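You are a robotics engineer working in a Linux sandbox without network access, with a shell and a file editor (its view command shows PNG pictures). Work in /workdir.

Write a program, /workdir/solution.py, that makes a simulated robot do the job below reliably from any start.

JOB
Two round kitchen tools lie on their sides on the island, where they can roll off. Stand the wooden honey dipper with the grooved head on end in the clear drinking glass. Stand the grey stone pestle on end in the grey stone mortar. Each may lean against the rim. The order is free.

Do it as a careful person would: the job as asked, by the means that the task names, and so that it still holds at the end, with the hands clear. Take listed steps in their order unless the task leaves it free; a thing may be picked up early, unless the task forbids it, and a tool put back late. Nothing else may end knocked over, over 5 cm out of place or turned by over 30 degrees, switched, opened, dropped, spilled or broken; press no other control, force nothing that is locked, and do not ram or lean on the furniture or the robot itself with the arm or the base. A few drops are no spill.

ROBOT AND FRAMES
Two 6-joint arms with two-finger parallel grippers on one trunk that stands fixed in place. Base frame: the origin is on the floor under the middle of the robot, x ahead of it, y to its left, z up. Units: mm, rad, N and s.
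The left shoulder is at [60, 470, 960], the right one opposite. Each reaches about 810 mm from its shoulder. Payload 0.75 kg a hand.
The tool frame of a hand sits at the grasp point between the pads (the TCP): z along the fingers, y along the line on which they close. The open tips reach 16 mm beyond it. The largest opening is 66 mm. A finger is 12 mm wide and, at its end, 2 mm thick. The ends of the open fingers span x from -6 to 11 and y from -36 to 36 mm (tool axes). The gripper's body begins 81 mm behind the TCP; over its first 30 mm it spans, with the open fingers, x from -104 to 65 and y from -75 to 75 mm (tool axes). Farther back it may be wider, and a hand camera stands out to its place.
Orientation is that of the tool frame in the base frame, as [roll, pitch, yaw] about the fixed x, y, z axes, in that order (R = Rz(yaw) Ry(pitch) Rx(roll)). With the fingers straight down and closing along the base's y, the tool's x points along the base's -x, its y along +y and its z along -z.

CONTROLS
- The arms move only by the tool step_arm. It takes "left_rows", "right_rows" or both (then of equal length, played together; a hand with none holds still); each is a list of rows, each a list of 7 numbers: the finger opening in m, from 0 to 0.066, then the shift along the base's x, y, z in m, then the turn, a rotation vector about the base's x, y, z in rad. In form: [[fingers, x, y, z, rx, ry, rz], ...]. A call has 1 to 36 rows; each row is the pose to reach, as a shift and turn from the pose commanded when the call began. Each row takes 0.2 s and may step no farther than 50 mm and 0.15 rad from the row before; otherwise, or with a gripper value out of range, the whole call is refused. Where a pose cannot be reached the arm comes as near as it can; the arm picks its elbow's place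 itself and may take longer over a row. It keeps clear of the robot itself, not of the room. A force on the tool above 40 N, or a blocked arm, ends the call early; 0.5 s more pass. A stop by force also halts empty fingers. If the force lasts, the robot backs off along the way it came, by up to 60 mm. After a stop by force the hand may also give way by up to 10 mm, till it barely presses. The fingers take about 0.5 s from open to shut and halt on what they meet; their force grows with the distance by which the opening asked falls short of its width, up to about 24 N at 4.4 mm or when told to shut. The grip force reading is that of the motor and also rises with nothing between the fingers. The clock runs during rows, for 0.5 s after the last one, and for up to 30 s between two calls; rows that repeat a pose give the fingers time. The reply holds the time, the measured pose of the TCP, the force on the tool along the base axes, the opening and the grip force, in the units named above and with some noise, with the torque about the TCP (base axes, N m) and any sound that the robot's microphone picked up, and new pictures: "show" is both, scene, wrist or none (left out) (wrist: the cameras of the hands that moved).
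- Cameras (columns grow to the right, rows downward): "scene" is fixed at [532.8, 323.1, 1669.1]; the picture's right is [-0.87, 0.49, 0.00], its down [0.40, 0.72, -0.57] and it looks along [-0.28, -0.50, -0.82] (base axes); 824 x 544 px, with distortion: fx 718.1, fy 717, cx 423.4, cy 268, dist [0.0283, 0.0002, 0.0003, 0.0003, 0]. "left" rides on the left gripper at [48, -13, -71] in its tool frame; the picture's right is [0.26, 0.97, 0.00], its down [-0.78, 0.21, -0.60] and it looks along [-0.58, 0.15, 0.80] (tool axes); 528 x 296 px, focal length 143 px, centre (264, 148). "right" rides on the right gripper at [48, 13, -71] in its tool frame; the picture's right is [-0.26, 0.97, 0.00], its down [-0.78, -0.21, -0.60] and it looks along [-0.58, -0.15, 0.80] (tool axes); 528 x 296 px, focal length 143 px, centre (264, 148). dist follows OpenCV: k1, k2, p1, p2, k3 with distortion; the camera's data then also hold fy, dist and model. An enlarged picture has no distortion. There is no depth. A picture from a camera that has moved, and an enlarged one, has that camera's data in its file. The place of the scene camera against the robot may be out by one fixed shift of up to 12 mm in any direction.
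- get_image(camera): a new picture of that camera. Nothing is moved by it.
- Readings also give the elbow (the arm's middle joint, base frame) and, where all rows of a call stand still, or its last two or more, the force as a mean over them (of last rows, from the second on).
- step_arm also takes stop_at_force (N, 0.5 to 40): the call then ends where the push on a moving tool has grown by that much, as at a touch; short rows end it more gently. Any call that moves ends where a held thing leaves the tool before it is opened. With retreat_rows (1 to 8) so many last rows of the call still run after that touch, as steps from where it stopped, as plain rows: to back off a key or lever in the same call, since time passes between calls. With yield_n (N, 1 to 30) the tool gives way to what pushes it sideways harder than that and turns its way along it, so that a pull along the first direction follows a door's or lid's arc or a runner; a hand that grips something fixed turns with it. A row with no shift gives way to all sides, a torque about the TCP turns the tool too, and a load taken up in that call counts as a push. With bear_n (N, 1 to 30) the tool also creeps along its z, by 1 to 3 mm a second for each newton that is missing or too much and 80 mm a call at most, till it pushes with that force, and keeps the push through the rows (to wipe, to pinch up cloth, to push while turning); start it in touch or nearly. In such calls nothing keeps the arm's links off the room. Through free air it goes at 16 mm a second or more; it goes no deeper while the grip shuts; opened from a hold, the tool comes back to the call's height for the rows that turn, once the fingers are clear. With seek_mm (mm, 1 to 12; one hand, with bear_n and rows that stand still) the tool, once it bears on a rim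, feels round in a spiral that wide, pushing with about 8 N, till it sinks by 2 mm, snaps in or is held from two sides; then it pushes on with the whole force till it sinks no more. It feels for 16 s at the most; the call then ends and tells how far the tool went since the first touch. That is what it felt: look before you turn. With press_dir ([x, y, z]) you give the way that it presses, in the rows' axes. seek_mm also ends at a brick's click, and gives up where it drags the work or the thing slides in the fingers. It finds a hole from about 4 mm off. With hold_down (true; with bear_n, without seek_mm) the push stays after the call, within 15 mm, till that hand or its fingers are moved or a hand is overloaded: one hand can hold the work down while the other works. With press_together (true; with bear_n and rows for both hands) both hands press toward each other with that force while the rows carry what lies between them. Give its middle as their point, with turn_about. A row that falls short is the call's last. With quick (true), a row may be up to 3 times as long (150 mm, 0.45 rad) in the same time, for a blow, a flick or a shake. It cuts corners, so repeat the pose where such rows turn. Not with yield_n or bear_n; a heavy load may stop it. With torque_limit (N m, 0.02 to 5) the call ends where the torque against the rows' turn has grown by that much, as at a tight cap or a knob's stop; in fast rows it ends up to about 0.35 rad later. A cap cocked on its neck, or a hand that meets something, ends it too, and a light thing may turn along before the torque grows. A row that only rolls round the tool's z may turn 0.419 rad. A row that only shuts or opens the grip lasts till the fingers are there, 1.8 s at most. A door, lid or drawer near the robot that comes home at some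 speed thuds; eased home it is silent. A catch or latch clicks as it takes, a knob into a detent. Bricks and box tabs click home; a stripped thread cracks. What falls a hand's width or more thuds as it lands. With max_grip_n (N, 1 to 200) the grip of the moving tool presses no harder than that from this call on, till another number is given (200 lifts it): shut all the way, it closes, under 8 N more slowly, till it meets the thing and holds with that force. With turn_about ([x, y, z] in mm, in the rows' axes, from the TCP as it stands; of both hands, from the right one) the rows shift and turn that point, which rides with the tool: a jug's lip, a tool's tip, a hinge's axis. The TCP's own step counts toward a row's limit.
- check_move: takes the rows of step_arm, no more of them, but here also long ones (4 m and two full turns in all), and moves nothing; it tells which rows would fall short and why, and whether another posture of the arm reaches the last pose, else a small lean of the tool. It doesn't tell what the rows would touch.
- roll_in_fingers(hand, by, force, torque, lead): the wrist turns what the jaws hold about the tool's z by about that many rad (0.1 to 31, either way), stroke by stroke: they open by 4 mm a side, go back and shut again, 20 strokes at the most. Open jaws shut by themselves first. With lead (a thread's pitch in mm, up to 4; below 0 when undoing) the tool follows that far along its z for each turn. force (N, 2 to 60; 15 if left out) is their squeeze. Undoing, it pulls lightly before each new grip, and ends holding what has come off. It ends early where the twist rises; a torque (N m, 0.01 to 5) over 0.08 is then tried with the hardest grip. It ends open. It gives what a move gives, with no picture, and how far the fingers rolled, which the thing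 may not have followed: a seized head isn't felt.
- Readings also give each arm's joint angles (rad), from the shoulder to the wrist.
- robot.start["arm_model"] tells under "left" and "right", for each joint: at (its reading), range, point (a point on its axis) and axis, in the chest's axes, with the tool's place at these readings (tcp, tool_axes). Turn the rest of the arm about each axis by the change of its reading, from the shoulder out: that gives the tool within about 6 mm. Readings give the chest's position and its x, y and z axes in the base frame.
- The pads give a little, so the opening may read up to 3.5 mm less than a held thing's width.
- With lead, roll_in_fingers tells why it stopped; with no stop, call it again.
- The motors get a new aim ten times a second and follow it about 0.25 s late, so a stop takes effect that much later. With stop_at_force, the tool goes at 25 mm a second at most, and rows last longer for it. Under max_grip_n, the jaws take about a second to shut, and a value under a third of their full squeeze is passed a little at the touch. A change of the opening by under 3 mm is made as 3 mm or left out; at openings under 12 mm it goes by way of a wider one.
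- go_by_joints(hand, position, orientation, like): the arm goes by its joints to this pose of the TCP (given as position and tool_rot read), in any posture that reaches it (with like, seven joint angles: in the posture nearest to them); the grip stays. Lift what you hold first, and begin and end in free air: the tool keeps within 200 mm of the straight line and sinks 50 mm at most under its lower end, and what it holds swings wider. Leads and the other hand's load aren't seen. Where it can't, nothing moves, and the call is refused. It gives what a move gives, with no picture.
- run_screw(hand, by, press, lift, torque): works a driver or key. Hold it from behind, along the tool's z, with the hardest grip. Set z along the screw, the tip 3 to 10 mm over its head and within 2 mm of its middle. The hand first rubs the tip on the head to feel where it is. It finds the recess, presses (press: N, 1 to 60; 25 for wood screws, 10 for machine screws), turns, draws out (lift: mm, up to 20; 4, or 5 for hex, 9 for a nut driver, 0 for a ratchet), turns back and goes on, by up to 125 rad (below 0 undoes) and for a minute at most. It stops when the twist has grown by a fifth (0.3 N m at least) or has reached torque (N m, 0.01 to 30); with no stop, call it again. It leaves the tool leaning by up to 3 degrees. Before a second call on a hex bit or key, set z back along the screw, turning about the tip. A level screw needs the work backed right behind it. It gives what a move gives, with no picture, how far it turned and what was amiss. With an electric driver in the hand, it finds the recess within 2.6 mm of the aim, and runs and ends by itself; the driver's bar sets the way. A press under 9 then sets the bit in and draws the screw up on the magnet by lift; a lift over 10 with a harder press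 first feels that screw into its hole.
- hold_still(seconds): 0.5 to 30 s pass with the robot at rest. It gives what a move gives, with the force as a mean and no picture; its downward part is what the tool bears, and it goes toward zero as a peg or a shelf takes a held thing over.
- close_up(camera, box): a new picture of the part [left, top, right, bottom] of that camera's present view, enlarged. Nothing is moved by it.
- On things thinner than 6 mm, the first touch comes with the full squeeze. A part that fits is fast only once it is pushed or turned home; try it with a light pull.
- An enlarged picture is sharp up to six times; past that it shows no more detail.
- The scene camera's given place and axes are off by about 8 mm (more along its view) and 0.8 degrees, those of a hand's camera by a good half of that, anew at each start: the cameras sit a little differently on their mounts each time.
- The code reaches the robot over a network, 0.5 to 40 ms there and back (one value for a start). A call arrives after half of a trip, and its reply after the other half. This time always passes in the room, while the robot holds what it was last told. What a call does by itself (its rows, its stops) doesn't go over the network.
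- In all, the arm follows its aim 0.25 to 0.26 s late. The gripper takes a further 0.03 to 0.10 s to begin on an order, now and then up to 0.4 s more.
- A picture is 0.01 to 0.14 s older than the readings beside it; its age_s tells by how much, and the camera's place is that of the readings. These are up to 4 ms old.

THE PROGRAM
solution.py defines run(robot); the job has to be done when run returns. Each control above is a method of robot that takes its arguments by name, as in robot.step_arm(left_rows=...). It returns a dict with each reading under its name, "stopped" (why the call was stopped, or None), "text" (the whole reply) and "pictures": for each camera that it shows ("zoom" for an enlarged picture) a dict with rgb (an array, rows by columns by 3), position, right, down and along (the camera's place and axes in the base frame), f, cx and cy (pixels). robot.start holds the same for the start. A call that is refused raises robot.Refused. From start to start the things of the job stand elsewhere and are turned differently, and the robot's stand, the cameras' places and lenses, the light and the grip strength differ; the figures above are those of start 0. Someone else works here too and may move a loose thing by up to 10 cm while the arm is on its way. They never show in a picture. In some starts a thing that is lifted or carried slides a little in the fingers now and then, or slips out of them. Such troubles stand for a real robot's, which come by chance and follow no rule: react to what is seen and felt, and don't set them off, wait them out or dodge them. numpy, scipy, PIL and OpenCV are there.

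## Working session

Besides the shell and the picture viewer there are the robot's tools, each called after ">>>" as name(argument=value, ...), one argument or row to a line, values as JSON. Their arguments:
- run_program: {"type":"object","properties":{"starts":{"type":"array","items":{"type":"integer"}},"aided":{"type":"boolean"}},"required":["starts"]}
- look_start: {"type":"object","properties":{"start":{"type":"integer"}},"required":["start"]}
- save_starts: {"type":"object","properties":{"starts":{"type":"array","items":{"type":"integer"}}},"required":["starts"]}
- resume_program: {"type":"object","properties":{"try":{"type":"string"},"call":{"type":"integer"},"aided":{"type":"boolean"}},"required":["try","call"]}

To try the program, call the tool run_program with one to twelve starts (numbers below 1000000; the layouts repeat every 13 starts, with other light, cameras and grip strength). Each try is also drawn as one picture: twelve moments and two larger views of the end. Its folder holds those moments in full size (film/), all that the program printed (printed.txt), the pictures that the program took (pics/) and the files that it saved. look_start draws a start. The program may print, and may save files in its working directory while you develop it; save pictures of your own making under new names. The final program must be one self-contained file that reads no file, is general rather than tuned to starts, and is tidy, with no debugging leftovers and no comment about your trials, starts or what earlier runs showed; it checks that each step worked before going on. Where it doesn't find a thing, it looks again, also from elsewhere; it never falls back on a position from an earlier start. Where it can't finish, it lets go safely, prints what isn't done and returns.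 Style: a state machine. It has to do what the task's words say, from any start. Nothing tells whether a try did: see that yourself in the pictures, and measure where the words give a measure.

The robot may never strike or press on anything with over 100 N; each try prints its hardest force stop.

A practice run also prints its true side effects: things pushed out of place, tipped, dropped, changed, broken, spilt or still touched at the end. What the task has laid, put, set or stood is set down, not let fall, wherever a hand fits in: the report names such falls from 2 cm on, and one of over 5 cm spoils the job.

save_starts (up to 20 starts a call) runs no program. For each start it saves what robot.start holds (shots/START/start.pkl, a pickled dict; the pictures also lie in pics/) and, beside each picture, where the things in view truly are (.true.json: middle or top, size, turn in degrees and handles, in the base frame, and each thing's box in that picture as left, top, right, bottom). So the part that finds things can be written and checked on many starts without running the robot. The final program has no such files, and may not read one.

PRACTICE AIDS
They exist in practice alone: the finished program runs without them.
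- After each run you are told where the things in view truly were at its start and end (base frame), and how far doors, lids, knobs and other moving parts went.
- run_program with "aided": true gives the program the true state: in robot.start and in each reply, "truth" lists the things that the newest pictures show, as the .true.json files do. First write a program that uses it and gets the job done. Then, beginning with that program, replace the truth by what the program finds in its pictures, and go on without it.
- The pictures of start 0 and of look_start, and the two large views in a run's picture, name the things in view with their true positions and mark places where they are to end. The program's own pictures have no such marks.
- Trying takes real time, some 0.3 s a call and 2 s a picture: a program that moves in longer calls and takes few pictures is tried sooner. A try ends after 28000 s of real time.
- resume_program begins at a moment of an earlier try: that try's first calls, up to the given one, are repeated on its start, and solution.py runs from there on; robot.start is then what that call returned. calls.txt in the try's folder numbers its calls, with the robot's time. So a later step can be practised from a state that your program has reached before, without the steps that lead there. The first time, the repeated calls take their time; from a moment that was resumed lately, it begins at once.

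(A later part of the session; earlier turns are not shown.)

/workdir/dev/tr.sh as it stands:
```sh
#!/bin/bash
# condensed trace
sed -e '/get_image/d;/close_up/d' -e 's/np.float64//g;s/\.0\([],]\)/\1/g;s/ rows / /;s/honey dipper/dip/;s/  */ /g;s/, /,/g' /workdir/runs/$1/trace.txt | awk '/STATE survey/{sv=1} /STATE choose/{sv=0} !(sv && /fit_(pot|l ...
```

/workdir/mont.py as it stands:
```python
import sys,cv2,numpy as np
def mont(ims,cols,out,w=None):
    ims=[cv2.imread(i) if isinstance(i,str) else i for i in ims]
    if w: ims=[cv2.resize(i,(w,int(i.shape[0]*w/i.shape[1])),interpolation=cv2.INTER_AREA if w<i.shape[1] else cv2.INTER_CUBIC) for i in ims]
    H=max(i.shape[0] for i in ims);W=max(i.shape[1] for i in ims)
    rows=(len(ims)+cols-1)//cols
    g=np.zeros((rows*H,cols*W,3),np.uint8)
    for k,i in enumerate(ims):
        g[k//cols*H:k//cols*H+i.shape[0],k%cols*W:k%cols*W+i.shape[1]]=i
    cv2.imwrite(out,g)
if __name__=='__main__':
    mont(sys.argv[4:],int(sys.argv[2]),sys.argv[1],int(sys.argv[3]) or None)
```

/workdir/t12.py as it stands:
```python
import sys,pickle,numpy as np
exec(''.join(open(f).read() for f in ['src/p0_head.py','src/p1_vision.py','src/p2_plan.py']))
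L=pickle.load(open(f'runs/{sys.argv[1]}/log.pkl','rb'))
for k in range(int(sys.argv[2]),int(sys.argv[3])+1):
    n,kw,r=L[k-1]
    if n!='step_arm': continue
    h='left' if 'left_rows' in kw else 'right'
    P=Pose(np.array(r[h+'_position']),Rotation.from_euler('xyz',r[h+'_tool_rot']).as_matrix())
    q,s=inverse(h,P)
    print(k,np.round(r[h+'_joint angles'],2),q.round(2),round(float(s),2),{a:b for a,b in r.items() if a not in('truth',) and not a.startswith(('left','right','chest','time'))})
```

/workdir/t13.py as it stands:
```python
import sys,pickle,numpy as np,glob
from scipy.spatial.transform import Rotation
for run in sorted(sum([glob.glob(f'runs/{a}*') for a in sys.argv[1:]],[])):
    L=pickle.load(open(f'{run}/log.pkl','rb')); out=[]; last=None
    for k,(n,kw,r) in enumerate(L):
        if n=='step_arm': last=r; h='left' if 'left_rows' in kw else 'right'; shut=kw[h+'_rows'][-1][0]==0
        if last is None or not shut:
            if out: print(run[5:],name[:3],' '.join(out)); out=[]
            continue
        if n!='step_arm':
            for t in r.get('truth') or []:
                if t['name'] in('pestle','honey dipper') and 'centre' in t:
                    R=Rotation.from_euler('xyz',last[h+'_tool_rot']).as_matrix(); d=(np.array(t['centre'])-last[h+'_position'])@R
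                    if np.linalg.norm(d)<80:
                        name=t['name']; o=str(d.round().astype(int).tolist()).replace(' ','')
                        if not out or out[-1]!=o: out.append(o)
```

>>> run_program(
  starts=[13,14,20,21,22,23,24,25],
  aided=true,
)

```text
start 13: the program ran to its end; ended at 149 s after 97 calls; force stops 0; side effects: none; picture: runs/012_start13/film.png
truly, at the start (base frame, mm): honey dipper middle [346.0, 33.0, 912.0], turned 94.0 degrees; tumbler top [529.0, 34.0, 912.0], turned -7.0 degrees; pestle middle [391.0, -225.0, 919.0], turned 57.0 degrees; mortar top [535.0, -214.0, 924.0], turned -172.0 degrees; tumbler middle [529.0, 34.0, 946.0], turned -7.0 degrees; mortar middle [535.0, -214.0, 945.0], turned -172.0 degrees
truly, at the end (base frame, mm): honey dipper middle [499.0, 24.0, 978.0], turned 11.0 degrees; tumbler top [529.0, 34.0, 912.0], turned -7.0 degrees; pestle middle [563.0, -192.0, 995.0], turned -143.0 degrees; mortar top [535.0, -214.0, 924.0], turned -172.0 degrees; mortar middle [535.0, -214.0, 945.0], turned -172.0 degrees; parsley sprig middle [612.0, -478.0, 909.0], turned 94.0 degrees
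The pestle stands in the mortar.
The honey dipper stands in the glass.
{'pes': 32, 'hon': 17} cpu 20

start 14: the program ran to its end; ended at 294 s after 193 calls; force stops 0; side effects: none; picture: runs/012_start14/film.png
truly, at the start (base frame, mm): honey dipper middle [312.0, 85.0, 912.0], turned -65.0 degrees; pestle middle [316.0, -134.0, 919.0], turned 82.0 degrees; mortar top [514.0, -23.0, 924.0], turned -30.0 degrees; tumbler middle [465.0, 162.0, 946.0], turned -35.0 degrees; mortar middle [514.0, -23.0, 945.0], turned -30.0 degrees; piece of bread middle [649.0, -6.0, 980.0]; piece of bread middle [649.0, -24.0, 961.0]; piece of bread middle [664.0, -42.0, 971.0]; piece of bread middle [655.0, -3.0, 961.0]; piece of bread middle [658.0, -17.0, 947.0]; piece of bread middle [673.0, -25.0, 968.0]; piece of bread middle [664.0, 26.0, 974.0]; piece of bread middle [687.0, 1.0, 981.0]; piece of bread middle [694.0, -7.0, 964.0]
truly, at the end (base frame, mm): honey dipper middle [470.0, 138.0, 980.0], turned 109.0 degrees; pestle middle [487.0, -54.0, 995.0], turned 43.0 degrees; mortar top [514.0, -23.0, 924.0], turned -30.0 degrees; parsley sprig middle [562.0, -428.0, 909.0], turned 94.0 degrees; tumbler middle [465.0, 162.0, 946.0], turned -35.0 degrees
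grasp: the fingers missed the handle of the pestle
lift: stopped in row 5 (left hand): the held thing left the tool; the commanded pose is now the measured one
lift: stopped in row 7 (left hand): the held thing left the tool; the commanded pose is now the measured one
lift: stopped in row 5 (left hand): the held thing left the tool; the commanded pose is now the measured one
The pestle stands in the mortar.
The honey dipper stands in the glass.
{'pes': 23, 'hon': 16} cpu 39

start 20: the program ran to its end; ended at 177 s after 113 calls; force stops 0; side effects: none; picture: runs/012_start20/film.png
truly, at the start (base frame, mm): honey dipper middle [334.0, 138.0, 912.0], turned 30.0 degrees; pestle middle [364.0, -210.0, 919.0], turned 54.0 degrees; mortar top [511.0, -9.0, 924.0], turned -95.0 degrees; mortar middle [511.0, -9.0, 945.0], turned -95.0 degrees; tumbler middle [528.0, 190.0, 946.0], turned -35.0 degrees; piece of bread middle [649.0, -5.0, 980.0]; piece of bread middle [664.0, -42.0, 971.0]; piece of bread middle [649.0, 9.0, 950.0]; piece of bread middle [659.0, -35.0, 953.0]; piece of bread middle [673.0, -25.0, 968.0]; piece of bread middle [664.0, 26.0, 974.0]; piece of bread middle [655.0, 34.0, 950.0]; piece of bread middle [684.0, -54.0, 956.0]; piece of bread middle [687.0, 1.0, 981.0]; piece of bread middle [694.0, -7.0, 964.0]; piece of bread middle [702.0, -45.0, 968.0]
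truly, at the end (base frame, mm): honey dipper middle [544.0, 176.0, 977.0], turned 132.0 degrees; pestle middle [490.0, -20.0, 981.0], turned 21.0 degrees; mortar top [511.0, -9.0, 924.0], turned -95.0 degrees; parsley sprig middle [562.0, -428.0, 909.0], turned 94.0 degrees; parsley sprig middle [612.0, -385.0, 909.0], turned 86.0 degrees; tumbler middle [528.0, 190.0, 946.0], turned -34.0 degrees
aim: the honey dipper is not under the hand
The pestle stands in the mortar.
The honey dipper stands in the glass.
{'pes': 29, 'hon': 23} cpu 23

start 21: the program ran to its end; ended at 206 s after 136 calls; force stops 0; side effects: none; picture: runs/012_start21/film.png
truly, at the start (base frame, mm): honey dipper middle [357.0, 44.0, 912.0], turned 113.0 degrees; tumbler top [456.0, 203.0, 912.0], turned -49.0 degrees; pestle middle [347.0, -105.0, 919.0], turned 19.0 degrees; mortar top [460.0, -262.0, 924.0], turned 160.0 degrees; tumbler middle [456.0, 203.0, 946.0], turned -49.0 degrees; mortar middle [460.0, -262.0, 945.0], turned 160.0 degrees; piece of bread middle [649.0, -6.0, 980.0]; piece of bread middle [649.0, -24.0, 961.0]; piece of bread middle [664.0, 26.0, 974.0]; piece of bread middle [655.0, -3.0, 961.0]; piece of bread middle [664.0, -42.0, 971.0]; piece of bread middle [673.0, -25.0, 968.0]; piece of bread middle [691.0, 58.0, 977.0]; piece of bread middle [683.0, 51.0, 956.0]; piece of bread middle [687.0, 1.0, 981.0]; piece of bread middle [694.0, -7.0, 964.0]
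truly, at the end (base frame, mm): honey dipper middle [434.0, 189.0, 974.0], turned 26.0 degrees; tumbler top [456.0, 203.0, 912.0], turned -49.0 degrees; pestle middle [436.0, -249.0, 989.0], turned -24.0 degrees; mortar top [460.0, -262.0, 924.0], turned 160.0 degrees; mortar middle [460.0, -262.0, 945.0], turned 160.0 degrees; tumbler middle [456.0, 203.0, 946.0], turned -49.0 degrees; parsley sprig middle [562.0, -428.0, 909.0], turned 94.0 degrees
aim: the pestle is not under the hand
The pestle stands in the mortar.
The honey dipper stands in the glass.
{'pes': 26, 'hon': 25} cpu 30

start 22: the program ran to its end; ended at 162 s after 113 calls; force stops 1, the hardest at 40 N; side effects: none; picture: runs/012_start22/film.png
truly, at the start (base frame, mm): honey dipper middle [406.0, -46.0, 912.0], turned -124.0 degrees; tumbler top [542.0, 172.0, 912.0], turned 173.0 degrees; pestle middle [409.0, -324.0, 919.0], turned -15.0 degrees; mortar top [556.0, -72.0, 924.0], turned -152.0 degrees; mortar middle [556.0, -72.0, 945.0], turned -152.0 degrees; tumbler middle [542.0, 172.0, 946.0], turned 173.0 degrees; piece of bread middle [699.0, -74.0, 961.0]; piece of bread middle [699.0, -55.0, 980.0]; piece of bread middle [714.0, -92.0, 971.0]; piece of bread middle [705.0, -53.0, 961.0]
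truly, at the end (base frame, mm): honey dipper middle [555.0, 149.0, 980.0], turned 125.0 degrees; pestle middle [520.0, -92.0, 993.0], turned 32.0 degrees; mortar top [556.0, -72.0, 924.0], turned -152.0 degrees; parsley sprig middle [612.0, -478.0, 909.0], turned 94.0 degrees
lower: stopped in row 4 (right hand): the force on the tool passed its limit at 40 N (the readings are from after the stop); the commanded pose is now the measured one
The pestle stands in the mortar.
The honey dipper stands in the glass.
{'pes': 28, 'hon': 16} cpu 21

start 23: the program ran to its end; ended at 141 s after 97 calls; force stops 0; side effects: none; picture: runs/012_start23/film.png
truly, at the start (base frame, mm): honey dipper middle [346.0, 98.0, 912.0], turned -172.0 degrees; pestle middle [344.0, -273.0, 919.0], turned 113.0 degrees; mortar top [498.0, -226.0, 924.0], turned 152.0 degrees; tumbler middle [465.0, -30.0, 946.0], turned -82.0 degrees; mortar middle [498.0, -226.0, 945.0], turned 152.0 degrees; piece of bread middle [649.0, -55.0, 980.0]; piece of bread middle [664.0, -24.0, 974.0]; piece of bread middle [649.0, -74.0, 961.0]; parsley sprig middle [562.0, -478.0, 909.0], turned 94.0 degrees; piece of bread middle [691.0, 8.0, 977.0]; piece of bread middle [683.0, 1.0, 956.0]; piece of bread middle [673.0, -75.0, 968.0]; piece of bread middle [687.0, -49.0, 981.0]; parsley sprig middle [612.0, -435.0, 909.0], turned 86.0 degrees; piece of bread middle [702.0, -95.0, 968.0]
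truly, at the end (base frame, mm): honey dipper middle [437.0, -25.0, 976.0], turned -14.0 degrees; tumbler top [465.0, -30.0, 912.0], turned -82.0 degrees; pestle middle [458.0, -228.0, 994.0], turned -1.0 degrees; mortar top [498.0, -226.0, 924.0], turned 152.0 degrees; parsley sprig middle [562.0, -478.0, 909.0], turned 94.0 degrees; mortar middle [498.0, -226.0, 945.0], turned 152.0 degrees; parsley sprig middle [612.0, -435.0, 909.0], turned 86.0 degrees
The pestle stands in the mortar.
The honey dipper stands in the glass.
{'pes': 26, 'hon': 23} cpu 18

start 24: the program ran to its end; ended at 248 s after 156 calls; force stops 0; side effects: none; picture: runs/012_start24/film.png
truly, at the start (base frame, mm): honey dipper middle [368.0, -36.0, 912.0], turned -57.0 degrees; tumbler top [509.0, -59.0, 912.0], turned 88.0 degrees; pestle middle [504.0, -203.0, 919.0], turned -173.0 degrees; mortar top [547.0, -323.0, 924.0], turned 101.0 degrees; mortar middle [547.0, -323.0, 945.0], turned 101.0 degrees; tumbler middle [509.0, -59.0, 946.0], turned 88.0 degrees; parsley sprig middle [612.0, -478.0, 909.0], turned 94.0 degrees; parsley sprig middle [662.0, -435.0, 909.0], turned 86.0 degrees; piece of bread middle [699.0, -55.0, 980.0]
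truly, at the end (base frame, mm): honey dipper middle [510.0, -47.0, 971.0], turned -106.0 degrees; tumbler top [510.0, -58.0, 912.0], turned 89.0 degrees; pestle middle [578.0, -315.0, 992.0], turned 178.0 degrees; mortar top [547.0, -323.0, 924.0], turned 101.0 degrees; mortar middle [547.0, -323.0, 945.0], turned 101.0 degrees; parsley sprig middle [612.0, -478.0, 909.0], turned 94.0 degrees
grasp: the fingers don't get down to the island
grasp: the fingers don't get down to the island
The pestle stands in the mortar.
The honey dipper stands in the glass.
{'pes': 38, 'hon': 38} cpu 47

start 25: the program ran to its end; ended at 169 s after 105 calls; force stops 0; side effects: none; picture: runs/012_start25/film.png
truly, at the start (base frame, mm): honey dipper middle [400.0, 25.0, 912.0], turned -20.0 degrees; pestle middle [327.0, -296.0, 919.0], turned 58.0 degrees; mortar top [529.0, -254.0, 924.0], turned -25.0 degrees; tumbler middle [484.0, 202.0, 946.0], turned 40.0 degrees; mortar middle [529.0, -254.0, 945.0], turned -25.0 degrees; piece of bread middle [649.0, -56.0, 980.0]; piece of bread middle [649.0, -74.0, 961.0]; piece of bread middle [664.0, -92.0, 971.0]; piece of bread middle [673.0, -75.0, 968.0]; piece of bread middle [664.0, -24.0, 974.0]; piece of bread middle [684.0, -104.0, 956.0]; piece of bread middle [682.0, -90.0, 939.0]; piece of bread middle [687.0, -49.0, 981.0]; piece of bread middle [691.0, 8.0, 977.0]; piece of bread middle [683.0, 1.0, 956.0]; piece of bread middle [702.0, -95.0, 968.0]
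truly, at the end (base frame, mm): honey dipper middle [485.0, 179.0, 978.0], turned 101.0 degrees; pestle middle [491.0, -256.0, 995.0], turned 2.0 degrees; mortar top [530.0, -254.0, 924.0], turned -19.0 degrees; parsley sprig middle [562.0, -478.0, 909.0], turned 94.0 degrees; mortar middle [530.0, -254.0, 945.0], turned -19.0 degrees; tumbler middle [484.0, 202.0, 946.0], turned 40.0 degrees; parsley sprig middle [612.0, -435.0, 909.0], turned 86.0 degrees
The pestle stands in the mortar.
The honey dipper stands in the glass.
{'pes': 25, 'hon': 22} cpu 26
```

```bash
cd /workdir; dev/tr.sh 012_start14 125 | awk '/STATE grasp/{p=1} /STATE (recover|carry)/{p=0} p' | head -75
```

```text
STATE grasp pestle bias [-10,8,0]
 12 t 26.0 r 2 [66,3,-3,-12] -> [310.9,-179.3,936.7] F [1.2,1.5,7.4] op 66.0 
 13 t 26.9 r 2 [66,-1,-0,-12] -> [309.4,-180.3,925.4] F [2.6,1,7.2] op 66.0 
 14 t 28.1 r 3 [66,0,0,-5] -> [309.5,-180,920.5] F [2.7,1.6,7.4] op 66.0 
 15 t 29.2 r 3 [66,0,0,-5] -> [310.3,-180.2,917.6] F [3.5,-1.3,15] op 65.5 
 16 t 30.3 r 3 [66,0,0,-5] -> [310.5,-180.2,917.4] F [-1.2,-6.8,23.3] op 65.5 
 17 t 31.1 r 1 [66,0,0,13] -> [309.1,-181,917.9] F [-5.3,-4.9,-1.2] op 66.0 
 18 t 31.8 r 1 [66,0,0,2] -> [308.6,-181.6,918.2] F [-3.6,-3.7,-3.3] op 66.0 
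 19 t 37.5 r 2 [34,0,0,0] -> [298.7,-179.1,918.5] F [-11.7,-4.1,6.7] op 39.5 
 20 t 43.6 r 4 [0,0,0,0] -> [296.8,-178.7,918.6] F [-16.5,-6.5,8.5] op 35.0 
 !! Setback('the fingers missed the handle of the pestle')
STATE grasp pestle bias [-10,7,0]
 33 t 69.7 r 2 [66,3,-2,-13] -> [293.3,-176.5,938.1] F [0.9,0.3,7.2] op 66.0 
 34 t 70.6 r 2 [66,-0,0,-13] -> [293.7,-176.4,923.9] F [2.2,1.1,7.2] op 66.0 
 35 t 71.7 r 3 [66,0,-0,-5] -> [293.4,-177,918.7] F [0.9,-0.2,8.1] op 66.0 
 36 t 72.9 r 3 [66,0,0,-5] -> [294.4,-176.6,917] F [0.7,-2.2,17.1] op 65.5 
 37 t 74.0 r 3 [66,0,0,-5] -> [294.8,-176.6,916.8] F [-3.9,-7.1,24.4] op 65.0 
 38 t 74.7 r 1 [66,0,0,14] -> [292.7,-178.1,917] F [-5.2,-3.7,-2.4] op 66.0 
 39 t 75.5 r 1 [66,0,0,2] -> [292.4,-178.5,917.2] F [-3.4,-0.3,-3.9] op 66.0 
 40 t 76.2 r 1 [66,0,0,2] -> [291.7,-179.2,917.8] F [0.1,1.1,-5.5] op 66.0 
 41 t 77.3 r 2 [34,0,0,0] -> [292.9,-180.4,917.8] F [1,-0.8,-4.7] op 34.0 
 42 t 78.8 r 4 [0,0,0,0] -> [290.3,-179.5,918.2] F [-3,-1.1,-0.2] op 26.5 
STATE lift pestle bias [-10,7,0]
 43 t 80.0 r 3 [0,0,0,15] -> [288.8,-181.2,923.2] F [-0.2,1.2,-13.4] op 26.5 
 44 t 82.7 r 11 [0,64,2,86] -> [352.2,-177,1020.2] F [-13.2,-8.4,-9.3] op 26.5 
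 fit 16 fit_held pestle [361,-140,988] yaw 77 lean 48 s 124 z0 1 tilt 69 sup 0.84 err [-1,-3,1]
STATE grasp dip bias [-6,14,0]
 73 t 129.6 l 2 [48,3,1,-13] -> [287.3,142.6,937.4] F [1.3,-2,6.6] op 48.0 
 74 t 130.6 l 2 [48,-0,-0,-12] -> [287.2,143,924.6] F [1.2,-0.9,7.4] op 48.0 
 75 t 131.7 l 3 [48,0,0,-5] -> [287.2,142.9,919.2] F [1,-1.4,7.4] op 48.0 
 76 t 132.8 l 3 [48,-0,-0,-5] -> [287.6,142.8,916] F [0.9,1.3,14.8] op 47.8 
 77 t 133.9 l 3 [48,0,0,-5] -> [288,142.8,915.9] F [-4.3,9.3,19.6] op 47.2 
 78 t 134.7 l 1 [48,0,0,13] -> [286.1,144.4,916.3] F [-3.5,3.8,-3.2] op 48.0 
 79 t 135.4 l 1 [48,0,0,2] -> [285.5,144.9,916.5] F [-3.6,3.3,-4.4] op 48.0 
 80 t 136.1 l 1 [48,0,0,2] -> [284.9,145.8,916.4] F [-2.4,2.6,-6.1] op 48.0 
 81 t 136.9 l 1 [48,0,0,2] -> [284.5,146.3,916.6] F [-1.7,2.2,-7.7] op 48.0 
 82 t 138.0 l 2 [16,0,0,0] -> [284,146.3,917.1] F [-0.2,1,-4.9] op 16.5 
 83 t 139.5 l 4 [0,0,0,0] -> [283.7,146,917.6] F [-1.7,-0.4,-1.3] op 7.5 
STATE lift dip bias [-6,14,0]
 84 t 140.7 l 3 [0,0,-0,15] -> [283.4,146.4,927.9] F [0.6,-0.8,-10.3] op 7.5 
 85 t 142.8 l 11 [0,62,-1,80] -> [313.8,143.4,972.7] F [-1.4,1.9,-0.3] op 0.0 l; the commanded pose is now the measured one 
 !! Setback('stopped in row 5 (left hand): the held thing left the tool; the commanded pose is now the measured one')
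STATE grasp dip bias [-6,13,0]
 99 t 166.0 l 3 [48,2,-1,-15] -> [299.2,141.9,936.6] F [-2.3,1.8,3.2] op 47.8 
 100 t 166.9 l 2 [48,0,0,-11] -> [300.1,142.3,925.7] F [0.2,-2.5,6.7] op 47.8 
 101 t 168.1 l 3 [48,0,0,-5] -> [300.5,142.1,921.2] F [0.3,-0.6,7.4] op 47.8 
 102 t 169.2 l 3 [48,0,0,-5] -> [300.9,142,917.9] F [3.1,-3.3,15] op 48.0 
 103 t 170.3 l 3 [48,0,0,-5] -> [301.1,142.1,917.8] F [0.2,3.5,22] op 48.2 
 104 t 171.0 l 1 [48,0,0,13] -> [299.4,144.1,917.8] F [-3.7,4,-1.7] op 47.8 
 105 t 171.8 l 1 [48,0,0,2] -> [298.3,145.9,917.5] F [-5.3,6.8,-4.6] op 47.8 
 106 t 172.5 l 1 [48,0,0,2] -> [298.5,145.9,918.6] F [-4,6.6,-5.1] op 47.8 
 107 t 173.6 l 2 [16,0,0,0] -> [298.6,145.6,919.1] F [-4,5.2,-5.1] op 15.8 
 108 t 175.2 l 4 [0,0,0,0] -> [298.9,145.4,919.4] F [-3.9,5.2,0] op 7.5 
STATE lift dip bias [-6,13,0]
 109 t 176.3 l 3 [0,0,-0,15] -> [298.8,145.8,925.2] F [0.3,0.7,-10.2] op 7.5 
 110 t 178.5 l 11 [0,62,-1,84] -> [339.5,144.7,990.4] F [3.7,-2.9,3.2] op 0.0 l; the commanded pose is now the measured one 
 !! Setback('stopped in row 7 (left hand): the held thing left the tool; the commanded pose is now the measured one')
STATE grasp dip bias [-6,13,0]
 124 t 201.3 l 2 [48,2,-1,-13] -> [325.8,155.6,937.6] F [0.7,-1.9,7.5] op 48.0 
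 125 t 202.2 l 2 [48,0,1,-12] -> [325.2,156.6,926] F [1,-1.4,7.8] op 48.0 
 126 t 203.3 l 3 [48,0,0,-5] -> [326,156.4,921] F [0.5,-1.3,7.1] op 48.0 
 127 t 204.5 l 3 [48,0,0,-5] -> [325.6,156.6,918.2] F [-0.9,1.4,12] op 48.0 
 128 t 205.6 l 3 [48,0,-0,-5] -> [325.9,156.7,918.2] F [0,3.3,22] op 48.5 
 129 t 206.3 l 1 [48,0,0,13] -> [324,158.8,918.1] F [-5.7,6.2,-1.9] op 48.0 
 130 t 207.1 l 1 [48,0,0,2] -> [323.4,160.3,918.2] F [-7.3,7,-4.5] op 48.0 
 131 t 207.8 l 1 [48,0,0,2] -> [323.1,160.2,919] F [-5.4,5.8,-5.8] op 48.0 
 132 t 208.9 l 2 [16,0,0,0] -> [323.3,159.9,919.4] F [-4.7,5.3,-3.5] op 16.0 
 133 t 210.4 l 4 [0,0,0,0] -> [323.2,159.4,919.7] F [0,2,-1.1] op 7.5 
STATE lift dip bias [-6,13,0]
 134 t 211.6 l 3 [0,-0,0,15] -> [322.8,160.2,925.3] F [0.3,-0.4,-9.5] op 7.5 
 135 t 213.4 l 10 [0,43,-1,85] -> [341.4,158.8,970.2] F [-3.7,1.3,-2.9] op 0.0 l; the commanded pose is now the measured one 
 !! Setback('stopped in row 5 (left hand): the held thing left the tool; the commanded pose is now the measured one')
STATE grasp dip bias [-6,13,0]
 149 t 236.8 l 3 [48,2,1,-15] -> [328.6,158.9,937.2] F [0.3,-0.8,5.6] op 47.8 
 150 t 237.8 l 2 [48,0,0,-11] -> [328.5,159,925.2] F [0.5,-1.6,7.1] op 47.8 
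```

```bash
cd /workdir; for s in 20 21; do dev/tr.sh 012_start$s 125 | awk '/STATE lift pes/{p=1} /STATE choose/{p=0} p' | grep -v "fit_pot\|fit_lying" | head -42; done
```

```text
STATE lift pestle bias [8,16,0]
 20 t 36.6 r 3 [0,0,-0,15] -> [335,-248.4,921.6] F [1.6,1.1,-11.8] op 26.6 
 21 t 39.4 r 11 [0,36,-21,102] -> [374.2,-266.6,1019.5] F [2.3,2.2,-12.8] op 26.6 
 fit 8 fit_held pestle [399,-235,1058] yaw 54 lean 133 s 128 z0 -1 tilt -16 sup 0.43 err [11,14,78]
STATE carry pestle bias [8,16,0]
 23 t 47.5 r 36 [0,99,208,113] -> [473.7,-57.4,1141.6] F [-0.5,0,2.1] op 26.9 
 24 t 50.9 r 14 [0,5,52,-9] -> [481,-5.7,1132.6] F [0,1.2,2.5] op 26.6 
STATE line_up pestle bias [8,16,0]
 fit 9 fit_held pestle [488,-5,1087] yaw 6 lean 8 s 118 z0 1 tilt 17 sup 0.92 err [-10,2,1]
 fit 11 fit_hanging pestle [505,-1,1089] yaw 19 lean 20 s 122 z0 8 tilt 28 sup 0.95 err [7,6,3]
STATE lower pestle bias [8,16,0]
 27 t 53.1 r 2 [0,-9,-13,16] -> [476.2,-11.2,1120.2] F [12.9,20,-3.6] op 26.6 
 28 t 54.1 r 2 [0,-1,-1,12] -> [474.9,-12.1,1126.9] F [0.3,2.2,-12] op 26.6 
 29 t 55.8 r 6 [0,2,2,-57] -> [472.4,-16,1104.1] F [0.3,-1.8,1.7] op 26.6 
 30 t 57.6 r 6 [0,2,2,-34] -> [472.9,-13.8,1069.3] F [-0.4,-0.3,3] op 26.6 
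 fit 12 fit_held pestle [482,-13,1022] yaw 7 lean 12 s 121 z0 0 tilt 20 sup 0.9 err [-8,2,-1]
 fit 14 fit_hanging pestle [494,-10,1024] yaw 20 lean 20 s 123 z0 5 tilt 29 sup 0.95 err [4,5,1]
STATE set_down pestle bias [8,16,0]
 33 t 60.4 r 5 [0,-18,-13,15] -> [459.8,-22.7,1057.7] F [11.8,17.4,-6] op 26.6 
 34 t 61.5 r 3 [0,-2,2,10] -> [457.5,-22.9,1063.4] F [2.5,0.8,-11.8] op 26.6 
 35 t 62.7 r 3 [0,1,1,-28] -> [456.8,-23.8,1062.1] F [2.2,3.1,-0.2] op 26.6 
 36 t 63.8 r 3 [0,0,-0,-5] -> [456.4,-24.1,1060.5] F [2.3,1.8,3.7] op 26.6 
 37 t 64.6 r 1 [0,0,0,13] -> [456.5,-24.8,1059.1] F [-3.3,-7.9,-7.8] op 26.6 
 38 t 65.3 r 1 [0,0,0,2] -> [457,-24.5,1060.4] F [-6,-7.1,-6.7] op 26.6 
 39 t 66.1 r 1 [0,0,0,2] -> [457,-24.3,1060.4] F [-3.8,-6.9,-9.2] op 26.6 
 40 t 66.8 r 1 [0,0,0,2] -> [457,-23.8,1061.2] F [-2.7,-5.2,-9.3] op 26.6 
STATE release pestle bias [8,16,0]
 41 t 68.2 r 3 [32,0,0,0] -> [457.1,-22.9,1063.1] F [1.2,3.5,-6.3] op 31.5 
 42 t 70.2 r 2 [45,0,0,0] -> [457,-22.9,1063.1] F [0.6,-0.1,0.6] op 44.5 
 43 t 72.3 r 8 [45,-63,-19,23] -> [395.5,-38.9,1092.7] F [7.6,15.8,-1.9] op 44.5 
STATE survey pestle bias [8,16,0]
 44 t 80.1 r 36 [66,-108,-412,72] -> [283.7,-455.9,1185] F [-7,0.9,-8.8] op 65.4 
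 45 t 80.8 r 1 [66,0,0,0] -> [283.8,-456,1185] F [-5,0,-5.5] op 65.4 
 fit 17 fit_standing pestle [497,-9,993] yaw 7 lean 30 sup 0.94 err [7,11,12]
STATE lift pestle bias [-0,8,0]
 36 t 72.3 r 3 [0,0,-0,15] -> [344.2,-154.4,921.8] F [-4.1,-5.5,-8.8] op 25.6 
 37 t 75.1 r 11 [0,63,2,84] -> [406.9,-148.9,1013.4] F [-15,-15.4,-10.1] op 23.9 
 fit 18 fit_held pestle [451,-159,1023] yaw -13 lean 105 s 118 z0 3 tilt 4 sup 0.44 err [24,-1,36]
STATE carry pestle bias [-0,8,0]
 39 t 83.1 r 36 [0,38,-103,174] -> [452.4,-243.3,1176.3] F [11.7,12.8,4.8] op 23.8 
 40 t 88.0 r 22 [0,50,-11,-54] -> [497.2,-260.9,1139] F [1.8,2.5,5.2] op 19.0 
STATE line_up pestle bias [-0,8,0]
 fit 19 fit_held pestle [486,-259,1106] yaw 163 lean 20 s 108 z0 2 tilt 20 sup 0.5 err [-2,6,18]
 fit 21 fit_hanging pestle [502,-265,1102] yaw -13 lean 11 s 111 z0 1 tilt 51 sup 0.92 err [14,0,14]
 43 t 91.6 r 9 [0,-65,20,-2] -> [432.9,-242.7,1137.9] F [2.4,1.1,2.8] op 19.0 
 fit 22 fit_held pestle [422,-241,1099] yaw 174 lean 10 s 112 z0 -2 tilt 19 sup 0.54 err [-10,12,14]
 fit 24 fit_hanging pestle [454,-256,1102] yaw -14 lean 14 s 114 z0 12 tilt 43 sup 0.86 err [22,-3,17]
 46 t 94.8 r 7 [0,-14,8,-3] -> [418.9,-235.2,1132.7] F [-1.1,-4.3,-1.6] op 19.0 
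 fit 25 fit_held pestle [412,-236,1099] yaw -177 lean 9 s 107 z0 -1 tilt 13 sup 0.43 err [-7,12,22]
 fit 27 fit_hanging pestle [443,-252,1097] yaw -19 lean 16 s 116 z0 15 tilt 38 sup 0.85 err [24,-4,20]
STATE lower pestle bias [-0,8,0]
 49 t 97.0 r 2 [0,7,0,-11] -> [423.6,-233.7,1123.7] F [-0.6,2.9,4.2] op 19.0 
 50 t 98.8 r 6 [0,1,0,-36] -> [425.1,-234.4,1087.4] F [0.5,3.4,3.9] op 19.0 
 51 t 100.3 r 5 [0,-2,3,-24] -> [423.8,-232.3,1063.2] F [0.7,2,3.6] op 19.0 
 fit 28 fit_held pestle [419,-234,1024] yaw -147 lean 4 s 112 z0 -2 tilt 19 sup 0.52 err [-5,11,16]
 fit 30 fit_hanging pestle [442,-247,1028] yaw -21 lean 19 s 114 z0 9 tilt 40 sup 0.86 err [18,-2,20]
STATE set_down pestle bias [-0,8,0]
 54 t 103.1 r 5 [0,-16,6,-8] -> [411.1,-227.7,1057.3] F [5.2,-0.2,4.3] op 18.8 
 55 t 104.2 r 3 [0,-4,2,-3] -> [407,-226.1,1055.3] F [5.7,-2.1,4.4] op 19.2 
 56 t 105.3 r 3 [0,0,-0,-5] -> [405.1,-225,1050.4] F [3.2,3.6,6.3] op 19.0 
 57 t 106.4 r 3 [0,0,0,-5] -> [404.6,-225.5,1047.5] F [2.5,1.1,7.2] op 19.0 
 58 t 107.5 r 3 [0,0,0,-5] -> [404.6,-225.8,1043.3] F [3.3,1.2,7.2] op 18.8 
 59 t 108.6 r 3 [0,-0,0,-5] -> [405.1,-225.3,1038.9] F [1.9,2.2,9.2] op 19.0 
 60 t 109.7 r 3 [0,0,0,-5] -> [405,-225.1,1035.8] F [2.3,1.4,9.4] op 18.8 
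 61 t 110.8 r 3 [0,0,0,-5] -> [405.8,-225,1033.5] F [1,2.1,12.1] op 18.6 
 62 t 111.6 r 1 [0,0,0,11] -> [404.6,-224.6,1032.3] F [-0.4,-4.8,-0.9] op 18.4 
 63 t 112.3 r 1 [0,0,0,2] -> [404.3,-224.5,1032] F [-0.4,-5.9,-1.8] op 18.4 
 64 t 113.0 r 1 [0,0,0,2] -> [404.1,-224.3,1032] F [1.3,-6.3,-5] op 18.4 
 65 t 113.7 r 1 [0,0,0,2] -> [404.1,-224.2,1032.1] F [-0.2,-4.7,-6.2] op 18.4 
 66 t 114.4 r 1 [0,0,0,2] -> [404,-224.1,1032.3] F [1,-5.4,-8] op 18.4 
 67 t 115.1 r 1 [0,0,0,2] -> [403.8,-224.1,1032.6] F [0.9,-4.6,-9.3] op 18.4 
 68 t 115.8 r 1 [0,0,0,2] -> [403.8,-224.1,1032.8] F [0.7,-3.3,-12.3] op 18.4 
 69 t 116.5 r 1 [0,0,0,2] -> [403.5,-223.9,1034.1] F [1.3,-3,-11.5] op 18.2 
 70 t 117.2 r 1 [0,0,0,2] -> [403.5,-223.6,1035.5] F [1.8,-1.2,-12.8] op 18.1 
STATE release pestle bias [-0,8,0]
 71 t 119.2 r 3 [23,0,0,0] -> [403.4,-222.8,1040.3] F [-0.8,-4.1,-3.7] op 24.9 
```

```bash
cd /workdir; A=runs/012_start20; B=runs/012_start21; python mont.py m.png 3 480 $A/fit008* $A/fit009* $B/fit018* $B/fit019* $B/fit022* $B/fit024*; dev/tr.sh 012_start21 150 | grep "approach pes"; dev/tr.sh 012_start21 150 | awk '/STATE grasp pes/{p=1} /STATE lift/{p=0} p'; dev/tr.sh 012_start20 150 | grep "approach pes"; python t13.py 012 | grep pes
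```

```text
STATE approach pestle Grip(hand='right',side=1,s=108,tilt=0.34,gap=66,roll=(0.0),skew=(0.0),draw=(0.0)) bias [0,0,0]
STATE approach pestle Grip(hand='right',side=1,s=108,tilt=0.34,gap=66,roll=(0.0),skew=(0.0),draw=(0.0)) bias [-2,9,0]
STATE grasp pestle bias [-0,8,0]
 27 t 63.0 r 2 [66,-1,-0,-15] -> [347.3,-150.6,937.3] F [1.3,3,7.7] op 65.9 
 28 t 63.9 r 2 [66,-1,0,-12] -> [347.1,-150.9,926.5] F [2.5,3.2,6.2] op 65.9 
 29 t 65.0 r 3 [66,0,0,-5] -> [347.2,-151.4,921.4] F [1.9,2.8,6.9] op 65.9 
 30 t 66.1 r 3 [66,0,0,-5] -> [347.3,-150.9,915.8] F [1.5,2.8,8.5] op 65.9 
 31 t 67.2 r 3 [66,0,0,-5] -> [347.4,-150.8,915.7] F [1.6,6.8,18.5] op 65.9 
 32 t 67.9 r 1 [66,0,0,11] -> [346.5,-151.7,916.2] F [-6,-8.5,-1.6] op 65.9 
 33 t 68.6 r 1 [66,0,0,2] -> [345.3,-152.5,916.5] F [-5.5,-8.3,-2.8] op 65.9 
 34 t 69.7 r 2 [34,0,0,0] -> [345.2,-152.6,916.6] F [-3.7,-5.3,-1.1] op 34.0 
 35 t 71.2 r 4 [0,0,0,0] -> [345,-152.9,916.7] F [-5,-6.9,-0.4] op 25.6 
STATE approach pestle Grip(hand='right',side=1,s=118,tilt=0.5,gap=66,roll=(0.0),skew=(0.0),draw=(0.0)) bias [0,0,0]
012_start13 pes [31,0,19] [36,0,17] [38,1,19] [38,3,18]
012_start14 pes [21,0,48] [25,-1,48] [26,0,47]
012_start20 pes [1,2,45] [44,-4,23]
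012_start21 pes [12,4,32] [44,-6,27] [46,-8,28] [51,-9,24]
012_start22 pes [28,-5,39] [17,2,47] [17,2,48] [18,4,48] [17,4,48]
012_start23 pes [19,-1,32] [19,0,31] [18,0,30]
012_start24 pes [-31,2,16] [-28,-3,14] [-27,-4,16]
012_start25 pes [34,-1,18] [-5,4,40] [-6,4,40] [-1,2,46]
```

View /workdir/m.png

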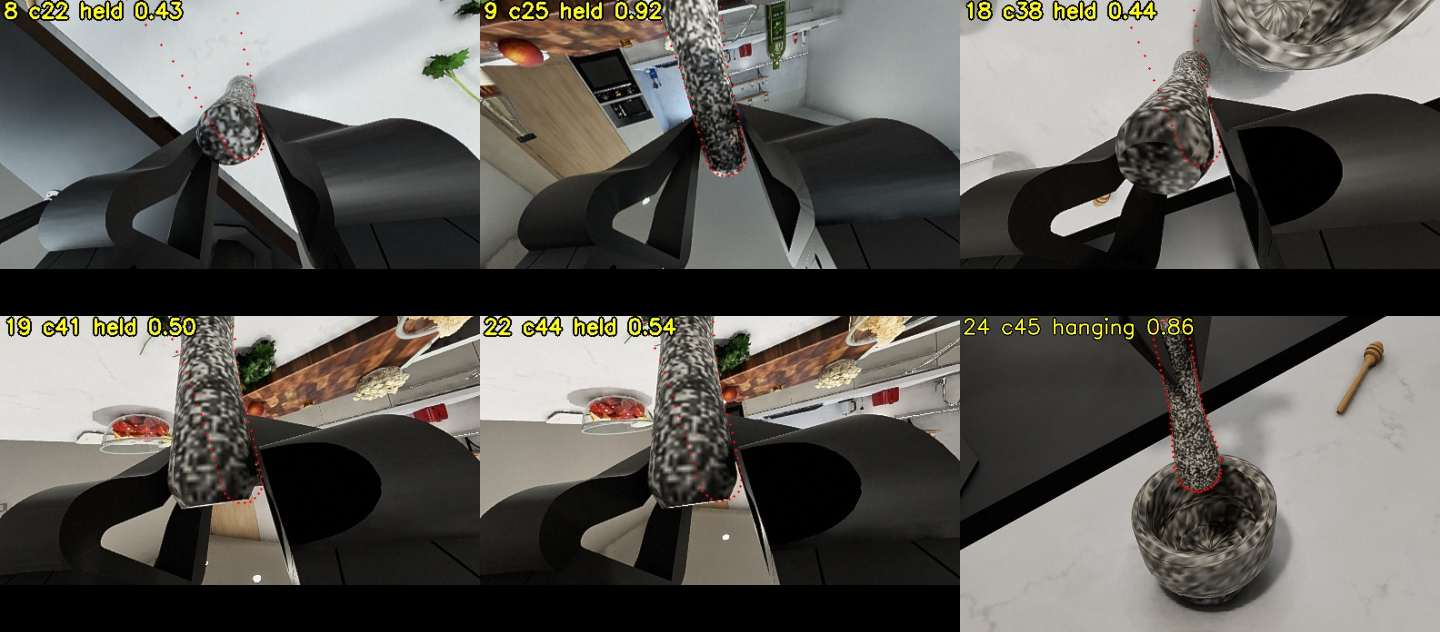

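```bash
cd /workdir; dev/tr.sh 012_start22 135 | awk '/STATE carry pes/{p=1} /STATE recover/{exit} p' | grep -v "fit_pot"; dev/tr.sh 012_start24 150 | awk '/STATE approach/{p=1} /STATE (recover|lift)/{p=0} p' | head -48
```

```text
STATE carry pestle bias [-1,-2,0]
 26 t 51.6 r 36 [0,118,205,119] -> [521.7,-114.6,1136.7] F [-22.8,-18.2,-19.9] op 26.4 
 27 t 53.6 r 7 [0,9,19,-9] -> [529,-95.1,1126.9] F [-25.3,-21.4,-20.1] op 26.4 
STATE line_up pestle bias [-1,-2,0]
 fit 9 fit_held pestle [549,-78,1102] yaw 37 lean 51 s 112 z0 -0 tilt 72 sup 0.62 err [12,9,24]
 fit 11 fit_hanging pestle [538,-103,1084] yaw 35 lean 20 s 116 z0 -2 tilt 77 sup 0.93 err [-0,-16,6]
STATE lower pestle bias [-1,-2,0]
 30 t 55.8 r 2 [0,-3,13,-0] -> [527.3,-82.7,1126.2] F [-24.1,-21.3,-18.8] op 26.4 
 31 t 56.9 r 6 [0,-5,-3,-16] -> [527.5,-81.4,1104] F [-24.4,-20.3,-18.7] op 26.4 ); the commanded pose is now the measured one 
 !! Setback('stopped in row 4 (right hand): the force on the tool passed its limit at 40 N (the readings are from after the stop); the 
STATE approach pestle Grip(hand='right',side=1,s=108,tilt=0.17,gap=46,roll=(0.15),skew=(0.0),draw=(70.0)) bias [0,0,0]
 8 t 19.3 r 19 [46,187,203,-164] -> [461.9,-250.6,1008.6] F [-13.9,-8.9,-4] op 46.0 
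 fit 6 fit_lying pestle [502,-198,917] yaw -174 lean 93 sup 0.9 err [-2,5,-2]
STATE survey pestle bias [0,0,0]
 10 t 20.7 r 3 [46,0,0,16] -> [462.8,-250.3,1024.3] F [-18.2,-11.6,-7.7] op 46.0 
 11 t 25.0 r 19 [66,-191,-201,151] -> [278.4,-448.8,1178.3] F [9.1,3.5,7.9] op 65.9 
 fit 9 fit_lying pestle [492,-223,917] yaw -173 lean 93 sup 0.95 err [-12,-20,-2]
 fit 11 fit_lying dip [357,-57,908] yaw -57 lean 94 sup 0.95 err [-11,-21,-4]
STATE choose pestle bias [10,24,0]
STATE approach pestle Grip(hand='right',side=-1,s=108,tilt=0,gap=46,roll=(-0.15),skew=(0.0),draw=(70.0)) bias [10,24,0]
 17 t 39.2 r 36 [46,179,179,-113] -> [449.5,-272.9,1063.7] F [-14.7,-9,-7.1] op 46.0 
 18 t 42.2 r 12 [46,15,44,-56] -> [465.2,-228.6,1007.6] F [-10.3,-8,-2.2] op 46.0 
 fit 13 fit_lying pestle [504,-199,917] yaw -174 lean 93 sup 0.93 err [0,4,-2]
STATE aim pestle bias [12,23,0]
 20 t 44.4 r 8 [46,70,31,-55] -> [531.7,-198,951.8] F [-15,-7.7,-4.3] op 46.0 SHORT time_s: 44.4 left_position: [276.8,453.2,1178.9] left_tool_rot: [-
 fit 14 fit_lying pestle [513,-198,917] yaw -174 lean 93 sup 0.95 err [9,5,-2]
STATE grasp pestle bias [21,24,0]
 22 t 45.5 r 3 [46,11,3,-13] -> [532.9,-198,942.5] F [1.6,1.1,0.6] op 46.0 SHORT time_s: 45.5 left_position: [276.8,453.2,1178.9] left_tool_rot: [-3.1
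 23 t 46.5 r 3 [46,10,3,-15] -> [536.4,-196.5,931.3] F [0.8,1.1,-1.8] op 46.0 SHORT time_s: 46.5 left_position: [276.7,453.2,1178.9] left_tool_rot: [-
 24 t 47.2 r 2 [46,6,2,-4] -> [536.9,-197,928.3] F [0.8,1.6,-0.3] op 46.0 SHORT time_s: 47.2 left_position: [276.7,453.2,1179] left_tool_rot: [-3.123,
 25 t 47.9 r 2 [46,6,2,-1] -> [537.2,-197.5,928.3] F [0.6,1,-0.8] op 46.0 SHORT time_s: 47.9 left_position: [276.7,453.2,1179] left_tool_rot: [-3.123,
 26 t 49.0 r 3 [46,-0,-0,12] -> [539,-197.2,938.4] F [1.8,1.5,-1.9] op 46.0 
 27 t 49.7 r 1 [46,0,0,21] -> [536.6,-198.9,950.1] F [-10.3,-5.6,-1.2] op 46.0 SHORT time_s: 49.7 left_position: [276.6,453.2,1179] left_tool_rot: [-3
 !! Setback("the fingers don't get down to the island")
STATE approach pestle Grip(hand='right',side=-1,s=108,tilt=-0.15,gap=46,roll=(-0.15),skew=(0.0),draw=(35.0)) bias [21,24,0]
 36 t 76.3 r 36 [46,213,195,-122] -> [488.6,-260.2,1063.7] F [-16,-10.3,-7.7] op 46.0 
 37 t 79.2 r 12 [46,18,49,-58] -> [506.8,-211.6,1004.8] F [-17.6,-12.9,-6] op 46.0 
 fit 21 fit_lying pestle [503,-198,917] yaw -174 lean 93 sup 0.95 err [-1,5,-2]
STATE aim pestle bias [11,24,0]
 39 t 81.4 r 6 [46,27,14,-53] -> [530.9,-195.8,954.4] F [-15.4,-7.1,-3.8] op 46.0 SHORT time_s: 81.4 left_position: [275.8,453.5,1179.6] left_tool_rot
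 fit 22 fit_lying pestle [510,-200,917] yaw -174 lean 93 sup 0.95 err [6,3,-2]
STATE grasp pestle bias [17,22,0]
 41 t 82.8 r 3 [46,8,-1,-15] -> [534.4,-196.9,942.1] F [-10.5,-5.6,-2.6] op 46.0 SHORT time_s: 82.8 left_position: [275.8,453.5,1179.6] left_tool_rot:
 42 t 84.1 r 3 [46,4,-0,-17] -> [538.5,-197.1,931.4] F [-17.8,-8.2,-2.4] op 46.0 
 43 t 85.0 r 2 [46,1,1,-4] -> [539.5,-196.6,926] F [-5.6,-3.3,1.5] op 46.0 
 44 t 86.1 r 3 [46,1,0,14] -> [539.7,-196.7,921.3] F [20.2,12.1,0.7] op 46.0 
 45 t 87.2 r 3 [46,0,-0,-5] -> [539.2,-196.8,921] F [22.2,13.1,5.2] op 45.6 
 46 t 87.9 r 1 [46,0,0,11] -> [539.5,-196.7,943] F [-12.4,-6.5,-0.9] op 46.0 
 !! Setback("the fingers don't get down to the island")
STATE approach pestle Grip(hand='right',side=-1,s=108,tilt=-0.15,gap=46,roll=(-0.15),skew=(0.0),draw=(35.0)) bias [17,22,0]
 55 t 115.1 r 36 [46,210,194,-123] -> [484.8,-261.2,1063] F [-15.4,-9.6,-8.3] op 46.0 
 56 t 118.0 r 12 [46,18,49,-57] -> [502.8,-211.5,1005] F [-16.6,-12.7,-7] op 46.0 
 fit 29 fit_lying pestle [503,-198,917] yaw -174 lean 93 sup 0.95 err [-1,5,-2]
STATE aim pestle bias [11,24,0]
 58 t 120.1 r 6 [46,31,14,-53] -> [531.1,-197.4,948.4] F [-12.7,-6.3,-0.9] op 46.0 
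 fit 30 fit_lying pestle [513,-199,917] yaw -174 lean 93 sup 0.95 err [9,4,-2]
STATE grasp pestle bias [21,23,0]
 60 t 121.1 r 2 [46,11,2,-9] -> [532.4,-197.7,950.5] F [-12.8,-6.6,-1.7] op 46.0 SHORT time_s: 121.1 left_position: [275.7,453.4,1180] left_tool_rot: 
```

```bash
cd /workdir; python t12.py 012_start24 17 27 | cut -c1-50,78-260; python t12.py 012_start24 39 46 | cut -c1-50,78-260;  python t12.py 012_start22 26 30 | cut -c1-50,78-200; grep -h SHORT runs/012*/trace.txt | wc -l; grep -c SHORT runs/012*/trace.txt | tr '\n' ' '
```

```text
17 [ 0.51  0.33  0.    1.12 -0.1   1.77 -2.27] [ 0 -2.27] 0.43 {'stopped': None}
18 [ 0.59  0.5   0.    1.04 -0.13  1.73 -2.69] [ 0 -2.69] 0.37 {'stopped': None}
20 [ 0.5   1.    0.    0.31  0.06  1.98 -2.72] [ 0 -2.72] 0.01 {'stopped': None}
22 [ 0.5   1.06  0.    0.22  0.07  2.03 -2.72] [ 0 -2.72] 0.0 {'stopped': None}
23 [ 0.5   1.09  0.    0.2   0.07  2.02 -2.72] [ 0 -2.72] 0.0 {'stopped': None}
24 [ 0.5   1.1   0.    0.2   0.07  2.01 -2.72] [ 0 -2.72] -0.0 {'stopped': None}
25 [ 0.5   1.09  0.    0.21  0.07  2.01 -2.72] [ 0 -2.72] -0.0 {'stopped': None}
26 [ 0.5   1.02  0.    0.31  0.06  1.94 -2.73] [ 0 -2.73] 0.01 {'stopped': None}
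27 [ 0.5   1.01  0.    0.29  0.06  1.98 -2.73] [ 0 -2.73] 0.0 {'stopped': None}
39 [ 0.51  1.    0.    0.31  0.05  1.98 -2.72] [ 0 -2.72] 0.01 {'stopped': None}
41 [ 0.5   1.    0.    0.34  0.06  1.95 -2.73] [ 0 -2.73] 0.01 {'stopped': None}
42 [ 0.5   1.02  0.    0.33  0.06  1.93 -2.73] [ 0 -2.73] 0.02 {'stopped': None}
43 [ 0.5   1.05  0.    0.29  0.06  1.95 -2.73] [ 0 -2.73] 0.01 {'stopped': None}
44 [ 0.5   1.03  0.    0.36  0.06  1.91 -2.73] [ 0 -2.73] 0.02 {'stopped': None}
45 [ 0.5   1.01  0.    0.39  0.06  1.89 -2.73] [ 0 -2.73] 0.03 {'stopped': None}
46 [ 0.5   1.03  0.    0.28  0.06  1.96 -2.73] [ 0 -2.73] 0.01 {'stopped': None}
26 [ 0.68  0.49  0.    0.72 -0.08  1.36 -0.15] [ 0 -0.15] 0.21 {'stopped': None}
27 [ 0.68  0.58  0.    0.58 -0.03  1.4   0.02] [ 0  0.02] 0.12 {'stopped': None}
30 [ 0.7   0.64  0.    0.49 -0.04  1.44  0.04] [ 0  0.03] 0.07 {'stopped': None}
12
runs/012_start13/trace.txt:0 runs/012_start14/trace.txt:0 runs/012_start20/trace.txt:0 runs/012_start21/trace.txt:0 runs/012_start22/trace.txt:0 runs/012_start23/trace.txt:0 runs/012_start24/trace.txt:12 runs/012_start25/trace.txt:0 
```

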